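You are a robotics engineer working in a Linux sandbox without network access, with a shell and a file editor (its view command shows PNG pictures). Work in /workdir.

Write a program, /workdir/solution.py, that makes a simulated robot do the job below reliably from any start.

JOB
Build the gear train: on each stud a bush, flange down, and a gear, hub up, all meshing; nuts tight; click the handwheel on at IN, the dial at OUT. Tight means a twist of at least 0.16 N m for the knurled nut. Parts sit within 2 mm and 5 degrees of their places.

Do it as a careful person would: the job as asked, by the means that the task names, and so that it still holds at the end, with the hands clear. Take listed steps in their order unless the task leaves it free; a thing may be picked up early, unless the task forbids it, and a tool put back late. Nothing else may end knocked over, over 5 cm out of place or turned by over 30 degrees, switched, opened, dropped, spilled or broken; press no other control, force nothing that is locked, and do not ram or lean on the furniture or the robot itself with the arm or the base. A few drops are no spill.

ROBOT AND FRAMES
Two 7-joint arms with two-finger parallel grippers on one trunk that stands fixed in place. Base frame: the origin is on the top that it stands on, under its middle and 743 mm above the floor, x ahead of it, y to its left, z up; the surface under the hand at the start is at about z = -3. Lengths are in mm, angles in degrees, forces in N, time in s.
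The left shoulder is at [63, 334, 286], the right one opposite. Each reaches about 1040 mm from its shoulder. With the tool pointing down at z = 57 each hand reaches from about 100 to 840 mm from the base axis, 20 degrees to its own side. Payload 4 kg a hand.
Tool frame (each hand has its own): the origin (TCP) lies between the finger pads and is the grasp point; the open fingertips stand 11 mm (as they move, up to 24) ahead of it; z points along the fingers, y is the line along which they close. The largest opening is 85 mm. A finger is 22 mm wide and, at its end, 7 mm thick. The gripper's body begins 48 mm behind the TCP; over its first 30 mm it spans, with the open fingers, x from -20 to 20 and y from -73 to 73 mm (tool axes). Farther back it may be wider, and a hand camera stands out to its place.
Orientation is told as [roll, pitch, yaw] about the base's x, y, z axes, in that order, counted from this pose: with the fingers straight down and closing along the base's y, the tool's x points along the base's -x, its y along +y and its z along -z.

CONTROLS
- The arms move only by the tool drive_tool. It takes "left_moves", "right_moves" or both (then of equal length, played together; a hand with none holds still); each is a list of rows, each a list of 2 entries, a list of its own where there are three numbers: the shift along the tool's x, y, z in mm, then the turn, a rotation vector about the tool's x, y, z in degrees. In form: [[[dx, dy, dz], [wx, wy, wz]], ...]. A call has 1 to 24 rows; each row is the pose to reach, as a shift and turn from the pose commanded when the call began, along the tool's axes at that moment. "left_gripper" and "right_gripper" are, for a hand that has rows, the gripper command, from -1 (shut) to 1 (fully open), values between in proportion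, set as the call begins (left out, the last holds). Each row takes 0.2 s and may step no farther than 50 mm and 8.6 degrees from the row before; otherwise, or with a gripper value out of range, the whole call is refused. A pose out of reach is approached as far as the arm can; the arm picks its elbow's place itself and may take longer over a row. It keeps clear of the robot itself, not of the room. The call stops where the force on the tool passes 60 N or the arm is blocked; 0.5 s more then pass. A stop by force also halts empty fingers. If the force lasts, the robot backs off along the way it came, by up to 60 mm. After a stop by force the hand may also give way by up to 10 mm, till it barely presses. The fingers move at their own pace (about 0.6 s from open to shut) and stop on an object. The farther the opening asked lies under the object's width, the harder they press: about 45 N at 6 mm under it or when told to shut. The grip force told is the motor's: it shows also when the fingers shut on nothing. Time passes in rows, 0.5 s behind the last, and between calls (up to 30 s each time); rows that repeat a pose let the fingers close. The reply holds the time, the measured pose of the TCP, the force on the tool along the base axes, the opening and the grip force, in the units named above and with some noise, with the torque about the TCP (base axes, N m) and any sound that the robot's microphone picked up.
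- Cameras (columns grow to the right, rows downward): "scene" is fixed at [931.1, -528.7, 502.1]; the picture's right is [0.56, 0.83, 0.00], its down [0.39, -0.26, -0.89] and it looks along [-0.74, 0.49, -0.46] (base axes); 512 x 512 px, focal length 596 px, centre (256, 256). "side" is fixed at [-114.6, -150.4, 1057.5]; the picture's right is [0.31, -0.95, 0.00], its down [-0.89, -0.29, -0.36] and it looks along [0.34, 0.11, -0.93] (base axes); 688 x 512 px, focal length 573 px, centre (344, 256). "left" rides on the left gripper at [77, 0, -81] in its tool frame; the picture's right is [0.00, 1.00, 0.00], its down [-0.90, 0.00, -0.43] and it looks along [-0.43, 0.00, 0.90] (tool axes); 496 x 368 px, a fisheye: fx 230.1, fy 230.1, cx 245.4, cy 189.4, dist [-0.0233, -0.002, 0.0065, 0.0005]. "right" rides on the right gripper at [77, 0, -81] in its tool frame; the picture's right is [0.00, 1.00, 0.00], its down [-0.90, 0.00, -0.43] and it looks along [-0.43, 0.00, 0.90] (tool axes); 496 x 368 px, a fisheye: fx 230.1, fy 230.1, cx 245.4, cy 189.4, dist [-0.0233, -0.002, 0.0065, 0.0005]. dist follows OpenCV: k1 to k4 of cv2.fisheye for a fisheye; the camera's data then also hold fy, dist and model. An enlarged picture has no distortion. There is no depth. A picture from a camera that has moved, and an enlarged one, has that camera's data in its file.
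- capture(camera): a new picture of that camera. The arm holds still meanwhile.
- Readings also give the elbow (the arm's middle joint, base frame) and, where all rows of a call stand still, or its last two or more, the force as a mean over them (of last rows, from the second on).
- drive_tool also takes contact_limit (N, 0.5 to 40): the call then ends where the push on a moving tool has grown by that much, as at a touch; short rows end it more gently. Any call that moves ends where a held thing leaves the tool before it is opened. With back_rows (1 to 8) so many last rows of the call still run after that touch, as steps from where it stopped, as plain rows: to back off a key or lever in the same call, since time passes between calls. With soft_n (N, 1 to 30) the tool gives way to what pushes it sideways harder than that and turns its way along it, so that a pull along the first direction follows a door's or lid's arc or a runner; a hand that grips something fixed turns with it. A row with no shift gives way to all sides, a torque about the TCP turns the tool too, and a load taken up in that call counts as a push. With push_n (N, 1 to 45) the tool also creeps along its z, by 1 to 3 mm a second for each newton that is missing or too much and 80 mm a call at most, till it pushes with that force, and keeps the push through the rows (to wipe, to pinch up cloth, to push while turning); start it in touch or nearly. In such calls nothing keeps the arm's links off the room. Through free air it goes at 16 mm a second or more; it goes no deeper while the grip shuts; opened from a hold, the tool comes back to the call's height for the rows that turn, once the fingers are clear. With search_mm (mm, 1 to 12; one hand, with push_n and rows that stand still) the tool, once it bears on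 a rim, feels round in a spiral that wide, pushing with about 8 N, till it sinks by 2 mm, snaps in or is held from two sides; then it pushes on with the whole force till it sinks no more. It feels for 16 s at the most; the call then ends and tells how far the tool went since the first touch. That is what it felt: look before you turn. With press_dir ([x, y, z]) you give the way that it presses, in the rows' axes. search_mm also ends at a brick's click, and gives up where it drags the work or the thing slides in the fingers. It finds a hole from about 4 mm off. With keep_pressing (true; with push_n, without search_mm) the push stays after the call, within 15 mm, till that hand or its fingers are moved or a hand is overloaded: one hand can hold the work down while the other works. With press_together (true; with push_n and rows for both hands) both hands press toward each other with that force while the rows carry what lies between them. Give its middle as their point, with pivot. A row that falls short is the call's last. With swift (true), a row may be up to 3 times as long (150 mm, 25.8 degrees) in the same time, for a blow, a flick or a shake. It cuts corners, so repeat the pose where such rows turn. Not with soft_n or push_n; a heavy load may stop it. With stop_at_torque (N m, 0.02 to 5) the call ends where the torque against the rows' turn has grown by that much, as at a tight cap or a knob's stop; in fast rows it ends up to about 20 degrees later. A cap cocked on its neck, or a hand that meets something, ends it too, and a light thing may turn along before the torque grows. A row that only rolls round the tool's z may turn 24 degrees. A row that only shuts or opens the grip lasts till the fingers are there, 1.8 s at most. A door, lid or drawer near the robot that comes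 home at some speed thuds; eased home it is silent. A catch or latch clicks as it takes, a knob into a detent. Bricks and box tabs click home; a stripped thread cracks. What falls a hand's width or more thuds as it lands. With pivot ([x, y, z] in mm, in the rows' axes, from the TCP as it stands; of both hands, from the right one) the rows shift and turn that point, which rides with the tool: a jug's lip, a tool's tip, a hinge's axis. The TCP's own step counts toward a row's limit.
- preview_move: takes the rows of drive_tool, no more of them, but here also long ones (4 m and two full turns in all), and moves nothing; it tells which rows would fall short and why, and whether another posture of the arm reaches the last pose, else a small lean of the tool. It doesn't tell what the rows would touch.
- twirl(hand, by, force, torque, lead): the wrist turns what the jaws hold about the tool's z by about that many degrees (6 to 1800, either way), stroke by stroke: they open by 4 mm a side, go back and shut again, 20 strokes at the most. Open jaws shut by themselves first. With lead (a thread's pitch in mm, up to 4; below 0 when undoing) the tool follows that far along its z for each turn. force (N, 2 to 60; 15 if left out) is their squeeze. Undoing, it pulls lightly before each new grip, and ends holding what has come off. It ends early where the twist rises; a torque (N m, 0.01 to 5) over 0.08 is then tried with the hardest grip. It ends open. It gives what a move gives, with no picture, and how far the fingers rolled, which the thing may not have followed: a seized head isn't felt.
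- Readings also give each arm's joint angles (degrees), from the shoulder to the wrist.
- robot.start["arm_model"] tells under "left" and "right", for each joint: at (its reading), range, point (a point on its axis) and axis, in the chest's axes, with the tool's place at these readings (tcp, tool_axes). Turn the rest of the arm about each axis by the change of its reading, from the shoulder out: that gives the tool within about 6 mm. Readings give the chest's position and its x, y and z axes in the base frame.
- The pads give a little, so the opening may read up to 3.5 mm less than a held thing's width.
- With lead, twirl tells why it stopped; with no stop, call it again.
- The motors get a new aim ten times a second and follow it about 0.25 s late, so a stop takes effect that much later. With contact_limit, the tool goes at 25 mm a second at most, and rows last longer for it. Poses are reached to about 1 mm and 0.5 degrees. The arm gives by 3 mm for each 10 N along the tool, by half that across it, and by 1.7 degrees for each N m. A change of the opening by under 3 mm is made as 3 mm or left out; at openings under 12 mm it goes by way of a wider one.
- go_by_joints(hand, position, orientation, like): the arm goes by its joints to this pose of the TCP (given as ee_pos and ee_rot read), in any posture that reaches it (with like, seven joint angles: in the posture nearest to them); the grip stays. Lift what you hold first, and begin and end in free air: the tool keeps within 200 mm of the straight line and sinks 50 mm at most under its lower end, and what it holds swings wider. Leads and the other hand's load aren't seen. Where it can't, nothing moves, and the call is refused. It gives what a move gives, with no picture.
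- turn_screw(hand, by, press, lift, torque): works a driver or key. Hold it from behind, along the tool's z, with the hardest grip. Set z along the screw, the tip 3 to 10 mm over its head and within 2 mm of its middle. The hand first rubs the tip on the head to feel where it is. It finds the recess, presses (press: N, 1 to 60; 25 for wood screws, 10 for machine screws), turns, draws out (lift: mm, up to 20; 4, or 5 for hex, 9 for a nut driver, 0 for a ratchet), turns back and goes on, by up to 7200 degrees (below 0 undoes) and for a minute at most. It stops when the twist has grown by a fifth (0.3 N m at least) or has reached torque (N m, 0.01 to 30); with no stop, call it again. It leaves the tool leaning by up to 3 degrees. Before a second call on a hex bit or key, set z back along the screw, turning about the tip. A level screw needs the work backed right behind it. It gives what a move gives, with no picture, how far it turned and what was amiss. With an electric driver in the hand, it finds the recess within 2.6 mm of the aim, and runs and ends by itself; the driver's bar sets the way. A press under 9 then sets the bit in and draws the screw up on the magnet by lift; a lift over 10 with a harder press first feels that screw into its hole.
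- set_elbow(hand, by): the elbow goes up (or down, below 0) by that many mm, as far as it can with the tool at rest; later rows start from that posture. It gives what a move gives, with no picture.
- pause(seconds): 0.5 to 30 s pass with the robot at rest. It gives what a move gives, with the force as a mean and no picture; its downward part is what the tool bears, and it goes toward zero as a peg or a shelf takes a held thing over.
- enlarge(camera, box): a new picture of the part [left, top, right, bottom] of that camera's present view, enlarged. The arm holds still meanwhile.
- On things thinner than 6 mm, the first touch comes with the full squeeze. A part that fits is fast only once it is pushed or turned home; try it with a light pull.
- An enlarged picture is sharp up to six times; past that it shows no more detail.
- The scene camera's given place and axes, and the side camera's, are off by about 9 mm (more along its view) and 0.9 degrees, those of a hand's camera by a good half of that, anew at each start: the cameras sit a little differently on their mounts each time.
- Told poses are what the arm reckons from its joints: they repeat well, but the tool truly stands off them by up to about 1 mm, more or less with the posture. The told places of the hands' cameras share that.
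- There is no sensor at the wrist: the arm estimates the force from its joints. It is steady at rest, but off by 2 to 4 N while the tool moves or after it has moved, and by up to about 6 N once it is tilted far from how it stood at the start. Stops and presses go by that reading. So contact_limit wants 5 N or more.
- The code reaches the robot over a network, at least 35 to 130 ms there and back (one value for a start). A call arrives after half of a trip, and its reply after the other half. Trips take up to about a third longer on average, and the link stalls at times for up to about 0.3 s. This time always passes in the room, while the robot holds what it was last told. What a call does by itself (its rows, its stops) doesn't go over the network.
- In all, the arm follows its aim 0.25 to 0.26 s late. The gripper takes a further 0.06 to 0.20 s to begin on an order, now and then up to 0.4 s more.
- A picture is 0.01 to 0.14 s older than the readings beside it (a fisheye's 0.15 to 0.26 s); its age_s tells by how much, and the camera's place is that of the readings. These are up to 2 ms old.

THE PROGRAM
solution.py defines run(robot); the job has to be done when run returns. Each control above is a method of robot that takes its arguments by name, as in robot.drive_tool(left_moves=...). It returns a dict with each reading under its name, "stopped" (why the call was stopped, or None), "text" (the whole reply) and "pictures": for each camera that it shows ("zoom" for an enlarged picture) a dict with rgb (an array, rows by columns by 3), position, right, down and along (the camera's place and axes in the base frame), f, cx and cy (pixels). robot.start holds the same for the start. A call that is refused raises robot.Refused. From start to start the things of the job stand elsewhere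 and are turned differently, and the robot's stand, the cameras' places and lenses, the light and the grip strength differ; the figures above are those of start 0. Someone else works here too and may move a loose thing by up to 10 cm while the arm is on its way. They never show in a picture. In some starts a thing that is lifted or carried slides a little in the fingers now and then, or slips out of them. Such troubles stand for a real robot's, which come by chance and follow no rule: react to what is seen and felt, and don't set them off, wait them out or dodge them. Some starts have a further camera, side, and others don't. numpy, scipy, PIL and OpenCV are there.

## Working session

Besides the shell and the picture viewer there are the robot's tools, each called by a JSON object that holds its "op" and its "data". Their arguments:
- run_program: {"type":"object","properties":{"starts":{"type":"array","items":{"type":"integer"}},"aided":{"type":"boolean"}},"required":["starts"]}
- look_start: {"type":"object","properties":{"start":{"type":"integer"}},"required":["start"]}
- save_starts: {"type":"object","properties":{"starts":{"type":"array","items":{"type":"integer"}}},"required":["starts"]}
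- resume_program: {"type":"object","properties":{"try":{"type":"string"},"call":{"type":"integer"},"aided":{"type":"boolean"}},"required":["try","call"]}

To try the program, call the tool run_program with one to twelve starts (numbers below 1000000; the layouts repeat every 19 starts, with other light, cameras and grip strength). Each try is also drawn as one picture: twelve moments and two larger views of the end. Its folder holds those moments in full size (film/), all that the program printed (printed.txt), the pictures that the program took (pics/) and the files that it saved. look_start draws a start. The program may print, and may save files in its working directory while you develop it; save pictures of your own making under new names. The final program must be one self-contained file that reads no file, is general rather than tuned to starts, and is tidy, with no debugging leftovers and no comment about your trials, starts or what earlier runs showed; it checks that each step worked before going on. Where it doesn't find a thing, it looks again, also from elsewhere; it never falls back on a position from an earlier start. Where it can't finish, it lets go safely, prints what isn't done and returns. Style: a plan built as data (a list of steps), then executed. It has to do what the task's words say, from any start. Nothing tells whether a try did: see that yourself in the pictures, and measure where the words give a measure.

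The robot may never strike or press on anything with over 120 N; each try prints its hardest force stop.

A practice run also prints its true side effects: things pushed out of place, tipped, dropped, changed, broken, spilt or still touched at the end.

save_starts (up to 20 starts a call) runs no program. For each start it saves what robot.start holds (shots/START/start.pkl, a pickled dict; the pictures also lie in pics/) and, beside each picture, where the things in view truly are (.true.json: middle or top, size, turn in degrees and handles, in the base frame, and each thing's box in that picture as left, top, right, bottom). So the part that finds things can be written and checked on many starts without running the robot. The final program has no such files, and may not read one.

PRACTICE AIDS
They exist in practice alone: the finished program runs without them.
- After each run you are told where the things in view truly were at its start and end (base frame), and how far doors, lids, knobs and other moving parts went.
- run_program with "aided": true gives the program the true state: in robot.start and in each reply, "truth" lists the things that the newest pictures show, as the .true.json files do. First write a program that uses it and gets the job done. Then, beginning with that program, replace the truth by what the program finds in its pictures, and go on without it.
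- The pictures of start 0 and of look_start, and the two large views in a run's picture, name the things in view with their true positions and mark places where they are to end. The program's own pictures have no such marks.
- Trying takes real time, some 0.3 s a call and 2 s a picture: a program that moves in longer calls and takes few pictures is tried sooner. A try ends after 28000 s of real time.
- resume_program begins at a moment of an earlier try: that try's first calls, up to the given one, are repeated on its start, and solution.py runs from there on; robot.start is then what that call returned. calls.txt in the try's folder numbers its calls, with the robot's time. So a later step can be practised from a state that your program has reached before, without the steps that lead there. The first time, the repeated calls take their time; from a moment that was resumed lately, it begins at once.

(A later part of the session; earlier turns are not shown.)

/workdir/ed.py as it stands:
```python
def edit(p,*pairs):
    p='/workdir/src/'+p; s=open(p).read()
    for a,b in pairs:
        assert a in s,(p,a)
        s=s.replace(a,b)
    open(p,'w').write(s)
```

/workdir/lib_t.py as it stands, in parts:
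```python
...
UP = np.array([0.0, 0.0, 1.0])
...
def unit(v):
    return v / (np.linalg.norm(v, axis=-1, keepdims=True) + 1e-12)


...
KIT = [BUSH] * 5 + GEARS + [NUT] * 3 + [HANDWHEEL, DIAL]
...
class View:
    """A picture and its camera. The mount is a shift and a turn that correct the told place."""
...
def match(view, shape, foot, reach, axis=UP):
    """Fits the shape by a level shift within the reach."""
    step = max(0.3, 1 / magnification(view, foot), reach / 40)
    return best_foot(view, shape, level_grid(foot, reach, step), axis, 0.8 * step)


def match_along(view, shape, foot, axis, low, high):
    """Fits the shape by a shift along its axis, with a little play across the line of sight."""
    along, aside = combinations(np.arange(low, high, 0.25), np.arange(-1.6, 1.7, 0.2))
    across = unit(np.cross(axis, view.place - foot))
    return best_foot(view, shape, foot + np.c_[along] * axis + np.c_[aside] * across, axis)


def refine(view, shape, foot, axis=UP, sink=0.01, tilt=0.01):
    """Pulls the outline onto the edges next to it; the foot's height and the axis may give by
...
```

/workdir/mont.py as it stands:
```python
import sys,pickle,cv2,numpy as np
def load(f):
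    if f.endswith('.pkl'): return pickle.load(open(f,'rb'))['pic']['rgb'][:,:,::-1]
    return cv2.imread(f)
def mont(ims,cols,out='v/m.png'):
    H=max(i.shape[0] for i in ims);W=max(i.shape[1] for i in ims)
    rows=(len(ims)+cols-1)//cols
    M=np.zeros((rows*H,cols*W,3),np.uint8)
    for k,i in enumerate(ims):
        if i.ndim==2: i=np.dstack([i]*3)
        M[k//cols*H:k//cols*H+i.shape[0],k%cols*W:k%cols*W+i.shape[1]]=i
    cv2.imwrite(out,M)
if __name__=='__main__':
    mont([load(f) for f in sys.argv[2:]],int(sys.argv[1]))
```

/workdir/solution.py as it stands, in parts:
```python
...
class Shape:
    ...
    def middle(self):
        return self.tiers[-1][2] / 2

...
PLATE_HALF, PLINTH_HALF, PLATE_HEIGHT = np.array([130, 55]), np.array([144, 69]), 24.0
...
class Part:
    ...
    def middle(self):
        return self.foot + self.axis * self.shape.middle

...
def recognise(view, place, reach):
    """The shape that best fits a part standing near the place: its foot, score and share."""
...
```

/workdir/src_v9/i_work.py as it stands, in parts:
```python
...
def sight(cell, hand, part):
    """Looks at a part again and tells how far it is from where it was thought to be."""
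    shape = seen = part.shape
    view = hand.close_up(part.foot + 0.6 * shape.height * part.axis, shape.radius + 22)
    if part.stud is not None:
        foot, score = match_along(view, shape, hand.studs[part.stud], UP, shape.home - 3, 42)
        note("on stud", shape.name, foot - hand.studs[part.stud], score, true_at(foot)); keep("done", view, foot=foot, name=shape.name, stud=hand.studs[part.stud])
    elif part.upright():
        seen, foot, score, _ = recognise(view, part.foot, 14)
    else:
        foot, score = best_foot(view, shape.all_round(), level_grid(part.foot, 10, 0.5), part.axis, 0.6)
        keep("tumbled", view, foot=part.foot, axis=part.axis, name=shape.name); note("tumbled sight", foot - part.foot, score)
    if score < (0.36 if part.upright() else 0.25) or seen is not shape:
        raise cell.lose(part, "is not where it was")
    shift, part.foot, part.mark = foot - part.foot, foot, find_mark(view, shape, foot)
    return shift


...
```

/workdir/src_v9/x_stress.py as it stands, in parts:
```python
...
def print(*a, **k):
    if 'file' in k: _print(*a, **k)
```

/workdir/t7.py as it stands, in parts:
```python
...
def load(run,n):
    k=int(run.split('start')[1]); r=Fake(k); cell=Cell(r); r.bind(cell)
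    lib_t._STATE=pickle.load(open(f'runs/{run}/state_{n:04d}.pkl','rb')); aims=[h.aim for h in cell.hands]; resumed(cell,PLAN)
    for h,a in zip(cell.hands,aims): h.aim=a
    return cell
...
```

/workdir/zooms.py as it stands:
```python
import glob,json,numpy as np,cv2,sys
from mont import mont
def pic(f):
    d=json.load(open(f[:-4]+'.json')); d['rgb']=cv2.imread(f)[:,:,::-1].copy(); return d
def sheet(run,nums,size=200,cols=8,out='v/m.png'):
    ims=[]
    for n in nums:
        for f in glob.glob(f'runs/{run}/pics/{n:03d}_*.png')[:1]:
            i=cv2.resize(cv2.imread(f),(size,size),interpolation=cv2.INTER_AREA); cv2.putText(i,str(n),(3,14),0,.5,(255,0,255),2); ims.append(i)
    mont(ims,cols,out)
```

```bash
cd /workdir && cat > t_grips2.py <<'E'
import json,glob,pickle,sys
from lib_t import *
import lib_t; lib_t.note=lib_t.keep=lambda *a,**k:None
from zooms import pic
A=pickle.load(open('v/grips_047.pkl','rb'))+pickle.load(open('v/grips_049.pkl','rb')); O=[]
for run,F,h,k,tcp,z,bench,m,g in A:
    s=KIT[k]; v,w=View(pic(F[1]),m),View(pic(F[2]),m)
    if 'zoom' not in F[2] or not 155<w.told[0][2]-bench<195 or abs(w.told[1][2,2]+.903)>.01: continue
    x=-unit(v.axes[:,2]*[1,1,0]); row=[]
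    for z0 in (bench,z):
        f,sc=match(v,s,np.r_[tcp[:2],z0],5); f=refine(v,s,f)[0]
        b=w.place+w.axes@(v.axes.T@(f-v.place)); a,s2=match_along(w,s,b,UP,-12,4)
        row+=[(f-g)@x,sc,(a-b)[2],s2]
    O.append([k]+row)
    if run.endswith('252') and h==0 or max(abs(row[2]),abs(row[6]))>.8: print(run[-3:],h,s.name,F[1].split('/')[-1],np.array(row))
O=np.array(O)
for k in set(O[:,0]): S=O[(O[:,0]==k)&(O[:,4]>.4)]; print(KIT[int(k)].name,len(S),'mean',S[:,1:].mean(0),'std',S[:,1:].std(0))
E
python t_grips2.py
```

```text
247 1 smallest gear 447_zoom.png [ 1.09  0.79 -1.5   0.71  1.09  0.79 -1.5   0.71]
247 0 nut 730_zoom.png [ 0.13  0.79 -2.25  0.59  0.02  0.8  -2.25  0.59]
247 1 nut 846_zoom.png [-0.03  0.76 -1.75  0.62 -0.03  0.76 -1.75  0.62]
255 1 bush 491_zoom.png [ 0.62  0.71 -2.25  0.7   0.62  0.71 -2.25  0.7 ]
252 0 bush 277_zoom.png [  2.85   0.71 -12.     0.     2.15   0.72 -12.    -0.  ]
252 0 bush 366_zoom.png [2.77 0.7  0.   0.62 2.12 0.72 0.   0.64]
252 0 bush 402_zoom.png [ 3.39  0.71 -0.25  0.6   2.73  0.73  0.    0.62]
252 0 smallest gear 508_zoom.png [  2.91   0.63 -11.25   0.     2.34   0.67 -11.     0.  ]
252 0 nut 944_zoom.png [ 2.13  0.67 -0.25  0.62  1.39  0.69 -0.25  0.63]
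252 0 handwheel 1010_zoom.png [ 3.41  0.43  1.    0.02  2.12  0.43 -0.25  0.02]
252 0 dial 1077_zoom.png [3.43 0.47 0.   0.48 2.46 0.51 0.5  0.47]
252 0 dial 1110_zoom.png [3.86 0.53 0.5  0.48 2.5  0.58 0.   0.58]
252 0 dial 1142_zoom.png [ 3.39  0.53 -0.25  0.55  2.19  0.61 -1.    0.61]
253 1 nut 1142_zoom.png [-0.29  0.67 -1.75  0.66 -0.29  0.67 -1.75  0.66]
254 0 smallest gear 422_zoom.png [  1.27   0.77 -12.     0.03   1.28   0.78 -12.     0.03]
257 0 smallest gear 556_zoom.png [ 1.27  0.75 -3.25  0.7   0.84  0.72 -3.25  0.7 ]
260 1 bush 330_zoom.png [ 1.01  0.75 -3.    0.65  1.01  0.75 -3.    0.65]
260 0 nut 861_zoom.png [-0.26  0.72 -2.75  0.62  0.24  0.71 -2.75  0.61]
261 0 smallest gear 424_zoom.png [ 0.96  0.83 -4.75  0.79  0.68  0.83 -4.75  0.8 ]
bush 95 mean [ 0.81  0.72 -0.03  0.69  0.79  0.72 -0.02  0.69] std [0.58 0.03 0.4  0.03 0.5  0.03 0.4  0.03]
smallest gear 96 mean [ 0.91  0.78 -0.14  0.72  0.9   0.78 -0.15  0.72] std [0.36 0.05 0.61 0.05 0.36 0.05 0.61 0.05]
nut 57 mean [ 0.13  0.76 -0.13  0.64  0.1   0.76 -0.14  0.64] std [0.41 0.05 0.57 0.06 0.32 0.04 0.57 0.06]
handwheel 18 mean [ 0.97  0.55 -0.06  0.56  0.9   0.56 -0.08  0.57] std [0.46 0.06 0.13 0.09 0.29 0.06 0.17 0.07]
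dial 21 mean [ 0.81  0.72 -0.02  0.71  0.65  0.73 -0.04  0.72] std [1.16 0.09 0.22 0.09 0.74 0.08 0.28 0.08]
```

```bash
cd /workdir && cat build.sh && ./build.sh && tail -n 3 solution.py
```

```text
#!/bin/bash
cd /workdir/src
cat a_head.py a2_parts.py b_arm.py c_room.py d_view.py e_board.py f_fit.py g_cell.py h_see.py i_work.py j_plan.py "$@" y_dev.py > ../solution.py
cp ../solution.py ../lib_t.py
    _pk.dump(spy.start['arm_model'], open('arm_model.pkl', 'wb'))
    try: _run(spy)
    finally: note('real time', _time.time() - _D['t0'])
```

{"op": "run_program", "data": {"starts": [252,253], "aided": true}}

```text
start 252: the program ran to its end; ended at 2667 s after 1380 calls; force stops 1, the hardest at 60 N; side effects: none; picture: runs/053_start252/film.png
truly, at the start (base frame, mm): gear bush middle [378.0, 593.0, 4.0], turned -12.0 degrees; smallest train gear middle [104.0, 96.0, 2.0], turned 112.0 degrees; gear bush middle [465.0, 354.0, 4.0], turned 32.0 degrees; large train gear middle [97.0, -127.0, 2.0], turned -48.0 degrees; gear bush middle [508.0, 432.0, 4.0], turned 143.0 degrees; small train gear middle [193.0, 500.0, 2.0], turned 133.0 degrees; gear bush middle [17.0, 91.0, 4.0], turned 45.0 degrees; largest train gear middle [201.0, 400.0, 2.0], turned 106.0 degrees; gear bush middle [405.0, -96.0, 4.0], turned 165.0 degrees; medium train gear middle [343.0, -121.0, 2.0], turned 12.0 degrees; knurled nut middle [355.0, 528.0, -1.0], turned 124.0 degrees; knurled nut middle [405.0, -39.0, -1.0], turned 94.0 degrees; knurled nut middle [469.0, 190.0, -1.0], turned 16.0 degrees; handwheel middle [394.0, 447.0, 13.0], turned -38.0 degrees; dial middle [152.0, -256.0, 1.0], turned 74.0 degrees; pen pot middle [563.0, 715.0, 40.0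], turned -89.0 degrees
truly, at the end (base frame, mm): gear bush middle [244.0, 82.0, 28.0], turned -126.0 degrees; smallest train gear middle [244.0, 262.0, 29.0], turned 86.0 degrees; gear bush middle [263.0, 222.0, 28.0], turned 16.0 degrees; large train gear middle [263.0, 222.0, 29.0], turned 10.0 degrees; gear bush middle [265.0, 135.0, 28.0], turned 114.0 degrees; small train gear middle [239.0, 181.0, 29.0], turned 49.0 degrees; gear bush middle [243.0, 262.0, 28.0], turned -7.0 degrees; largest train gear middle [265.0, 135.0, 29.0], turned 114.0 degrees; gear bush middle [239.0, 180.0, 28.0], turned -161.0 degrees; medium train gear middle [244.0, 82.0, 29.0], turned -29.0 degrees; knurled nut middle [265.0, 135.0, 48.0], turned 19.0 degrees; knurled nut middle [239.0, 180.0, 48.0], turned 33.0 degrees; knurled nut middle [262.0, 222.0, 48.0], turned -3.0 degrees; handwheel middle [244.0, 262.0, 55.0], turned 81.0 degrees; dial middle [244.0, 82.0, 44.0], turned 40.0 degrees
bush on stud 4: the bush is not in the fingers any more
bush on stud 4: the bush is not in the fingers any more
gear in mesh on stud 3: the small gear is not in the fingers any more
The nut bears 0.34 N m.
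The nut bears 0.24 N m.
The nut bears 0.23 N m.
handwheel clicked on at IN: the handwheel is not in the fingers any more
dial clicked on at OUT: the dial does not go over stud 5
dial clicked on at OUT: the dial does not go over stud 5
The gear train is built.

start 253: the program ran to its end; ended at 1798 s after 990 calls; force stops 0; side effects: none; picture: runs/053_start253/film.png
truly, at the start (base frame, mm): gear bush middle [635.0, 179.0, 6.0], turned -135.0 degrees; smallest train gear middle [172.0, -31.0, 4.0], turned -80.0 degrees; gear bush middle [569.0, -96.0, 6.0], turned -139.0 degrees; large train gear middle [214.0, -173.0, 4.0], turned 166.0 degrees; gear bush middle [219.0, -97.0, 6.0], turned 111.0 degrees; small train gear middle [721.0, 88.0, 4.0], turned 159.0 degrees; gear bush middle [274.0, 109.0, 6.0], turned -48.0 degrees; largest train gear middle [694.0, -241.0, 4.0], turned 89.0 degrees; gear bush middle [-2.0, -148.0, 6.0], turned -5.0 degrees; medium train gear middle [304.0, -151.0, 4.0], turned -158.0 degrees; knurled nut middle [363.0, 127.0, 2.0], turned -90.0 degrees; knurled nut middle [688.0, -86.0, 2.0], turned 166.0 degrees; knurled nut middle [90.0, -65.0, 2.0], turned 132.0 degrees; handwheel middle [421.0, 186.0, 15.0], turned -113.0 degrees; dial middle [200.0, -310.0, 4.0], turned -79.0 degrees
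truly, at the end (base frame, mm): gear bush middle [359.0, -6.0, 30.0], turned -174.0 degrees; smallest train gear middle [483.0, 30.0, 31.0], turned -24.0 degrees; gear bush middle [401.0, 26.0, 30.0], turned -163.0 degrees; large train gear middle [446.0, 6.0, 31.0], turned 161.0 degrees; gear bush middle [446.0, 7.0, 30.0], turned 139.0 degrees; small train gear middle [401.0, 26.0, 31.0], turned 47.0 degrees; gear bush middle [483.0, 31.0, 30.0], turned -56.0 degrees; largest train gear middle [359.0, -5.0, 32.0], turned -132.0 degrees; gear bush middle [305.0, 9.0, 30.0], turned 45.0 degrees; medium train gear middle [305.0, 9.0, 31.0], turned -165.0 degrees; knurled nut middle [445.0, 7.0, 50.0], turned 165.0 degrees; knurled nut middle [359.0, -5.0, 50.0], turned -177.0 degrees; knurled nut middle [401.0, 26.0, 50.0], turned 133.0 degrees; handwheel middle [483.0, 30.0, 58.0], turned -113.0 degrees; dial middle [305.0, 9.0, 46.0], turned -33.0 degrees
gear in mesh on stud 4: the largest gear is not in the fingers any more
The nut bears 0.34 N m.
The nut bears 0.32 N m.
The nut bears 0.28 N m.
The gear train is built.
```

```bash
cd /workdir && cp final_v4.py solution.py; d=$(ls -dt runs/*start252 | head -1); grep "calibrated" $d/log.txt | cut -c1-300; grep "TROUBLE" $d/log.txt; sed -n '/===== dial/,$p' $d/log.txt | cut -c1-250 | head -50; d=$(ls -dt runs/*start253 | head -1); grep -B3 -A2 "TROUBLE\|passed\|hardest\|blocked" $d/log.txt | cut -c1-250 | head -40
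```

```text
[74 80s] calibrated [ 5.36 36.08 36.77] left [-0.03 -4.28 -2.11  0.81 -0.36  0.2 ] [242.7  261.92  14.46 261.99 222.04  14.46 238.35 179.85  14.46 265.08 135.03  14.46 244.64  82.66  14.46] [44.3  48.36 52.19 56.22] 40 40 None
[153 186s] calibrated [ 5.19 36.09 36.42] right [ 2.97  3.85  3.7  -0.56  0.06 -0.32] [243.09 261.75  15.86 262.26 221.76  15.86 238.38 179.62  15.86 264.96 134.44  15.86 244.22  81.98  15.86] [44.34 48.44 52.42 56.41] 39 39 [0.42 0.67 1.4 ]
[340 450s] TROUBLE bush on stud 4 the bush is not in the fingers any more
[407 586s] TROUBLE bush on stud 4 the bush is not in the fingers any more
[689 1050s] TROUBLE gear in mesh on stud 3 the small gear is not in the fingers any more
[1150 2190s] TROUBLE handwheel clicked on at IN the handwheel is not in the fingers any more
[1306 2520s] TROUBLE dial clicked on at OUT the dial does not go over stud 5
[1339 2591s] TROUBLE dial clicked on at OUT the dial does not go over stud 5
[1274 2439s] ===== dial clicked on at OUT
[1284 2470s] take dial left [ 151.3  -255.97   -8.14] lean 0.0 106.46
[1287 2473s] recognise dial [ 154.61 -253.17   -8.14] [0.28 0.21 0.23 0.32 0.57] 0.43
[1292 2481s] grip score 0.47
[1292 2481s] gripped 43.5 [ 2.63  0.38 26.13] true [('dial', ([-2.55,  1.3 , 27.  ]), 0, 75.0)]
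[1300 2492s] held 43.5 slid [-0.    0.6  -0.25] 0.47 true [('dial', ([-2.83, -0.32, 29.  ]), 0, 120.0)]
[1302 2495s]    drive_tool {'stopped': "stopped in row 6 (left hand): TOUCH"}
[1302 2495s] lower 16.2 [ 0.23  1.08 26.96] [ 1.69  1.27 -2.2 ]
[1303 2500s]    drive_tool {'stopped': 'stopped in row 1 (left hand): it sank and bears again, or is held from two sides (M)', 'the left tool went since the first touch': [2.9, 3.3, -4.7]}
[1304 2501s]    drive_tool {'stopped': "stopped in row 5 (left hand): TOUCH"}
[1304 2501s] lower 16.2 [ 4.04  1.14 22.25] [ 1.27 -0.29 -2.7 ]
[1305 2518s]    drive_tool {'the left tool went since the first touch': [-1.2, 2.4, 0.0]}
[1306 2520s]    drive_tool {'stopped': "stopped in row 4 (left hand): TOUCH"}
[1306 2520s] lower 16.2 [ 5.1  -0.56 22.16] [ 1.74  2.66 -1.2 ]
[1306 2520s] TROUBLE dial clicked on at OUT the dial does not go over stud 5
[1307 2521s] ===== dial clicked on at OUT
[1311 2535s] put aside 0.36 [440.72  -0.48  -7.37] 0.67 [('dial', ([-2.1 ,  1.9 , 27.99]), 2, 76.0)]
[1316 2542s] take dial left [440.72  -0.48  -8.14] lean 0.0 33.39
[1319 2545s] recognise dial [437.93  -0.01  -8.14] [0.34 0.22 0.25 0.35 0.68] 0.48
[1324 2552s] grip score 0.49
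[1324 2552s] gripped 43.5 [ 1.55  0.25 26.14] true [('dial', ([-2.62,  1.47, 27.  ]), 0, 75.0)]
[1333 2564s] held 43.5 slid [ 0.   1.2 -0. ] 0.46 true [('dial', ([-2.8, -0.6, 28.2]), 0, 150.0)]
[1335 2568s]    drive_tool {'stopped': "stopped in row 5 (left hand): TOUCH"}
[1335 2568s] lower 16.2 [-0.45  0.76 26.7 ] [-0.1  2.1 -1.7]
[1336 2582s]    drive_tool {'stopped': 'stopped in row 1 (left hand): it sank and bears again, or is held from two sides (M)', 'the left tool went since the first touch': [1.6, 6.0, -4.9]}
[1337 2583s]    drive_tool {'stopped': "stopped in row 5 (left hand): TOUCH"}
[1337 2583s] lower 16.2 [ 4.25  1.88 22.18] [-1.1  1.  -0.4]
[1338 2590s]    drive_tool {'stopped': 'stopped in row 1 (left hand): it sank and bears again, or is held from two sides (M)', 'the left tool went since the first touch': [-1.1, -1.9, 0.3]}
[1339 2591s]    drive_tool {'stopped': "stopped in row 4 (left hand): TOUCH"}
[1339 2591s] lower 16.2 [ 2.92  1.41 22.  ] [-0.4  0.7 -1. ]
[1339 2591s] TROUBLE dial clicked on at OUT the dial does not go over stud 5
[1340 2593s] ===== dial clicked on at OUT
[1344 2609s]    drive_tool {'stopped': "stopped in row 23 (left hand): TOUCH"}
[1344 2609s] put aside 0.14 [440.25   0.2   -2.44] 5.66 [('dial', ([-3.7 ,  1.45, 32.7 ]), 0, 56.0)]
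[1349 2618s] take dial left [440.25   0.2   -8.14] lean 0.0 42.23
[1352 2620s] recognise dial [436.9   -0.4   -8.14] [0.29 0.23 0.26 0.4  0.75] 0.49
[1357 2628s] grip score 0.56
[1357 2628s] gripped 42.8 [ 1.6   0.58 25.64] true [('dial', ([-0.25, -0.75, 26.5 ]), 0, 56.0)]
[1366 2639s] held 42.8 slid [ 0.    0.6  -0.25] 0.49 true [('dial', ([-0.48, -0.75, 25.6 ]), 0, 41.0)]
[1368 2642s]    drive_tool {'stopped': "stopped in row 8 (left hand): TOUCH"}
[1368 2642s] lower 16.2 [ 0.84  0.8  22.66] [ 1.73  3.37 -0.21]
[1369 2656s]    drive_tool {'stopped': 'stopped in row 1 (left hand): it sank and bears again, or is held from two sides (M)', 'the left tool went since the first touch': [0.1, 1.8, -1.5]}
[1370 2657s] lower 16.2 [ 2.29  0.83 18.56] [ 2.48  1.77 -6.51]
[1373 2660s]    drive_tool {'heard': 'snap'}
[1373 2660s] press 0.0:7 -0.2:17 -0.3:28 SNAP 17.04 [('gear bush', ([-1.19, -1.19, 42.41]), 0, -126.0), ('rain gear', ([-1.22, -1.18, 39.41]), 0, -29.0), ('dial', ([-1.35, -1.16, 24.41]), 0, 40.0)]
[1379 2665s] on stud dial [ 0.19 -0.05 18.7 ] 0.66 [('gear bush', [244.0, 82.0, 28.0], 0), ('rain gear', [244.0, 82.0, 29.0], 0), ('dial', [244.0, 82.0, 44.0], 0)]
[1380 2666s] ===== empty the hands
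[1380 2666s] real time 2078.69
[541 677s] grip score 0.8
[541 677s] gripped 24.0 [-0.06 -0.03 33.89] true [('rain gear', ([-0.12, -0.31, 33.9 ]), 0, 89.0)]
[542 679s]    drive_tool {'stopped': 'stopped in row 3 (right hand): the held thing left the tool (M)'}
[543 680s] TROUBLE gear in mesh on stud 4 the largest gear is not in the fingers any more
[543 680s] dropped at [ 694.62 -240.91   49.11] [-267.2   290.64   55.09]
[544 682s] ===== gear in mesh on stud 4
```

```bash
cd /workdir && d=runs/053_start252; grep -n "stopped" $d/log.txt | grep -v "TOUCH\|sank\|left the tool\|twirl" | cut -c1-250; n=$(grep -n "stopped" $d/log.txt | grep -v "TOUCH\|sank\|left the tool\|twirl" | head -1 | cut -d: -f1); sed -n "$((n-8)),$((n+8))p" $d/log.txt | cut -c1-260; grep "gripped" $d/log.txt | cut -c1-140
```

```text
275:[798 1236s]    drive_tool {'stopped': 'stopped in row 1 (right hand): the force on the tool passed its limit at 60 N (the readings are from after the stop) (M)'}
[772 1200s] grip score 0.78
[772 1200s] gripped 23.7 [-0.78  0.1  34.25] true [('rain gear', ([-0.7, -0.3, 35.1]), 0, 173.0)]
[781 1215s] held 23.7 slid [-0.01  0.2   0.25] 0.81 true [('rain gear', ([-0.31,  0.49, 34.9 ]), 0, 53.0)]
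[784 1222s]    drive_tool {'stopped': "stopped in row 20 (right hand): TOUCH"}
[784 1222s] lower 0.8 [ 1.09 -0.   18.44] [ 0.71 -0.59  1.9 ]
[790 1228s] press -0.0:2 -0.1:4 -0.2:11 -1.8:16 -2.8:22 -2.8:29 -2.9:33 15.53 [('rain gear', ([-1.09,  0.36, 37.39]), 8, 50.0), ('gear bush', ([-2.5 , -0.02, 50.39]), 0, -152.0)]
[793 1231s] wrung 15.53 11.13 [('rain gear', ([-0.76,  0.25, 35.  ]), 3, 49.0), ('gear bush', ([-1.71,  0.72, 45.99]), 0, -158.0)]
[797 1234s] press 0.0:24 -1.8:30 -2.3:35 -2.4:36 -2.4:40 8.73 [('rain gear', ([-0.65,  0.18, 33.6 ]), 1, 49.0), ('gear bush', ([-1.63,  0.64, 43.59]), 0, -158.0)]
[798 1236s]    drive_tool {'stopped': 'stopped in row 1 (right hand): the force on the tool passed its limit at 60 N (the readings are from after the stop) (M)'}
[800 1238s] wrung 8.73 1.14 [('rain gear', ([-0.98,  0.11, 33.  ]), 0, 48.0), ('gear bush', ([-0.98,  0.1 , 36.  ]), 0, -162.0)]
[806 1244s] press 0.0:2 0.0:8 0.0:16 0.0:23 0.0:31 -0.1:38 -0.1:41 1.04 [('rain gear', ([-0.63, -0.12, 32.9 ]), 0, 48.0), ('gear bush', ([-1.51,  0.34, 35.9 ]), 0, -162.0)]
[809 1247s] wrung 1.04 1.14 [('rain gear', ([-0.79, -0.21, 33.  ]), 0, 47.0), ('gear bush', ([-1.68,  0.27, 35.99]), 0, -163.0)]
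[815 1252s] on stud small gear [ 0.17 -0.1   3.05] 0.81 [('rain gear', [239.0, 180.0, 29.0], 0), ('gear bush', [239.0, 180.0, 28.0], 0)]
[816 1254s] ===== gear in mesh on stud 4
[819 1259s] take largest gear right [200.48 399.67  -8.14] lean 15.0 316.24
[822 1261s] recognise largest gear [200.23 399.68  -8.14] [0.44 0.91 0.57 0.17 0.18] 0.76
[827 1268s] grip score 0.67
[217 252s] gripped 13.6 [-0.32  0.09 31.54] true [('gear bush', ([ 1.07, -0.19, 32.4 ]), 0, 45.0)]
[254 313s] gripped 13.6 [ 1.38  0.17 31.33] true [('gear bush', ([ 0.69,  1.35, 32.2 ]), 0, 31.0)]
[285 375s] gripped 14.0 [-0.05  0.23 31.84] true [('gear bush', ([ 0.84, -0.68, 32.7 ]), 0, -14.0)]
[311 409s] gripped 14.0 [-0.45  0.08 31.64] true [('gear bush', ([ 0.69, -0.36, 32.5 ]), 0, 165.0)]
[337 446s] gripped 13.6 [ 0.18 -0.01 31.74] true [('gear bush', ([-1.9 ,  0.93, 32.6 ]), 0, 143.0)]
[403 577s] gripped 14.0 [ 0.39  0.04 32.04] true [('gear bush', ([-1.92,  1.35, 32.91]), 0, 161.0)]
[451 699s] gripped 13.6 [-13.96  -0.07  27.87] true [('gear bush', ([ 2.35, -0.44, 39.52]), 99, 120.0)]
[476 744s] gripped 13.6 [ 0.23 -0.1  32.04] true [('gear bush', ([-2.56, -0.45, 32.89]), 0, 158.0)]
[509 788s] gripped 14.0 [ 0.43 -0.17 31.94] true [('gear bush', ([-1.95, -0.48, 32.79]), 0, -12.0)]
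[546 844s] gripped 23.7 [ 0.    0.23 34.04] true [('rain gear', ([ 0.4,  0.1, 34.9]), 0, 112.0)]
[610 934s] gripped 23.9 [ 0.75 -0.07 34.04] true [('rain gear', ([-1.99,  1.52, 34.9 ]), 0, -48.0)]
[634 980s] gripped 23.7 [-0.08  0.15 33.74] true [('rain gear', ([ 0.18,  0.2 , 34.6 ]), 0, -8.0)]
[686 1044s] gripped 23.9 [-12.04   0.21  34.88] true [('rain gear', ([-11.58,   0.48,  36.14]), 0, 133.0)]
[749 1156s] gripped 23.7 [-12.43   0.04  35.03] true [('rain gear', ([-12.65,   0.32,  35.89]), 0, 128.0)]
[772 1200s] gripped 23.7 [-0.78  0.1  34.25] true [('rain gear', ([-0.7, -0.3, 35.1]), 0, 173.0)]
[827 1268s] gripped 23.2 [-7.91  0.07 34.99] true [('rain gear', ([-7.51,  0.03, 35.98]), 0, 106.0)]
[849 1306s] gripped 23.9 [-0.   -0.44 33.24] true [('rain gear', ([ 0.62,  0.37, 34.1 ]), 0, 106.0)]
[894 1371s] gripped 23.2 [ 0.36 -0.38 33.94] true [('rain gear', ([-0.25,  0.43, 34.8 ]), 0, 13.0)]
[934 1420s] gripped 22.8 [ 0.44 -0.21 27.14] true [('urled nut', ([ 0.11,  0.49, 28.  ]), 0, 16.0)]
[998 1667s] gripped 22.4 [ 1.26 -0.21 27.64] true [('urled nut', ([ 0.15,  0.22, 28.5 ]), 0, 94.0)]
[1071 1925s] gripped 22.4 [-0.45  0.3  27.84] true [('urled nut', ([-1.09,  1.28, 28.7 ]), 0, 123.0)]
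[1144 2177s] gripped 49.1 [ 2.15  0.15 24.93] true [('handwheel', ([-0.56,  1.16, 25.8 ]), 0, -38.0)]
[1228 2366s] gripped 49.6 [ 2.33 -0.01 25.24] true [('handwheel', ([-1.65,  0.82, 26.1 ]), 0, 155.0)]
[1249 2407s] gripped 49.6 [ 0.08 -0.29 25.45] true [('handwheel', ([-0.19, -0.47, 26.3 ]), 0, 95.0)]
[1292 2481s] gripped 43.5 [ 2.63  0.38 26.13] true [('dial', ([-2.55,  1.3 , 27.  ]), 0, 75.0)]
[1324 2552s] gripped 43.5 [ 1.55  0.25 26.14] true [('dial', ([-2.62,  1.47, 27.  ]), 0, 75.0)]
[1357 2628s] gripped 42.8 [ 1.6   0.58 25.64] true [('dial', ([-0.25, -0.75, 26.5 ]), 0, 56.0)]
```

```bash
cd /workdir && python - <<'E'
from ed import edit
edit('i_work.py',("""        seen, foot, score, _ = recognise(view, part.foot, 14)
""","""        own_rise = hand.studs[0, 2] - PLATE_HEIGHT - cell.middle[2]     # each arm has its own heights
        seen, foot, score, _ = recognise(view, part.foot + own_rise * UP, 14)
"""))
E
python mkfinal.py && cp solution.py final_v5.py && rm -rf src_v10 && cp -r src src_v10 && python -c "import solution" && diff final_v4.py final_v5.py
```

```text
unused {'run', '_'}
undefined set()
seat_bush {'stud', 'cell'}
mesh_gear {'stud', 'cell'}
1888 lines
1525c1525,1526
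<         seen, foot, score, _ = recognise(view, part.foot, 14)
---
>         own_rise = hand.studs[0, 2] - PLATE_HEIGHT - cell.middle[2]     # each arm has its own heights
>         seen, foot, score, _ = recognise(view, part.foot + own_rise * UP, 14)
```

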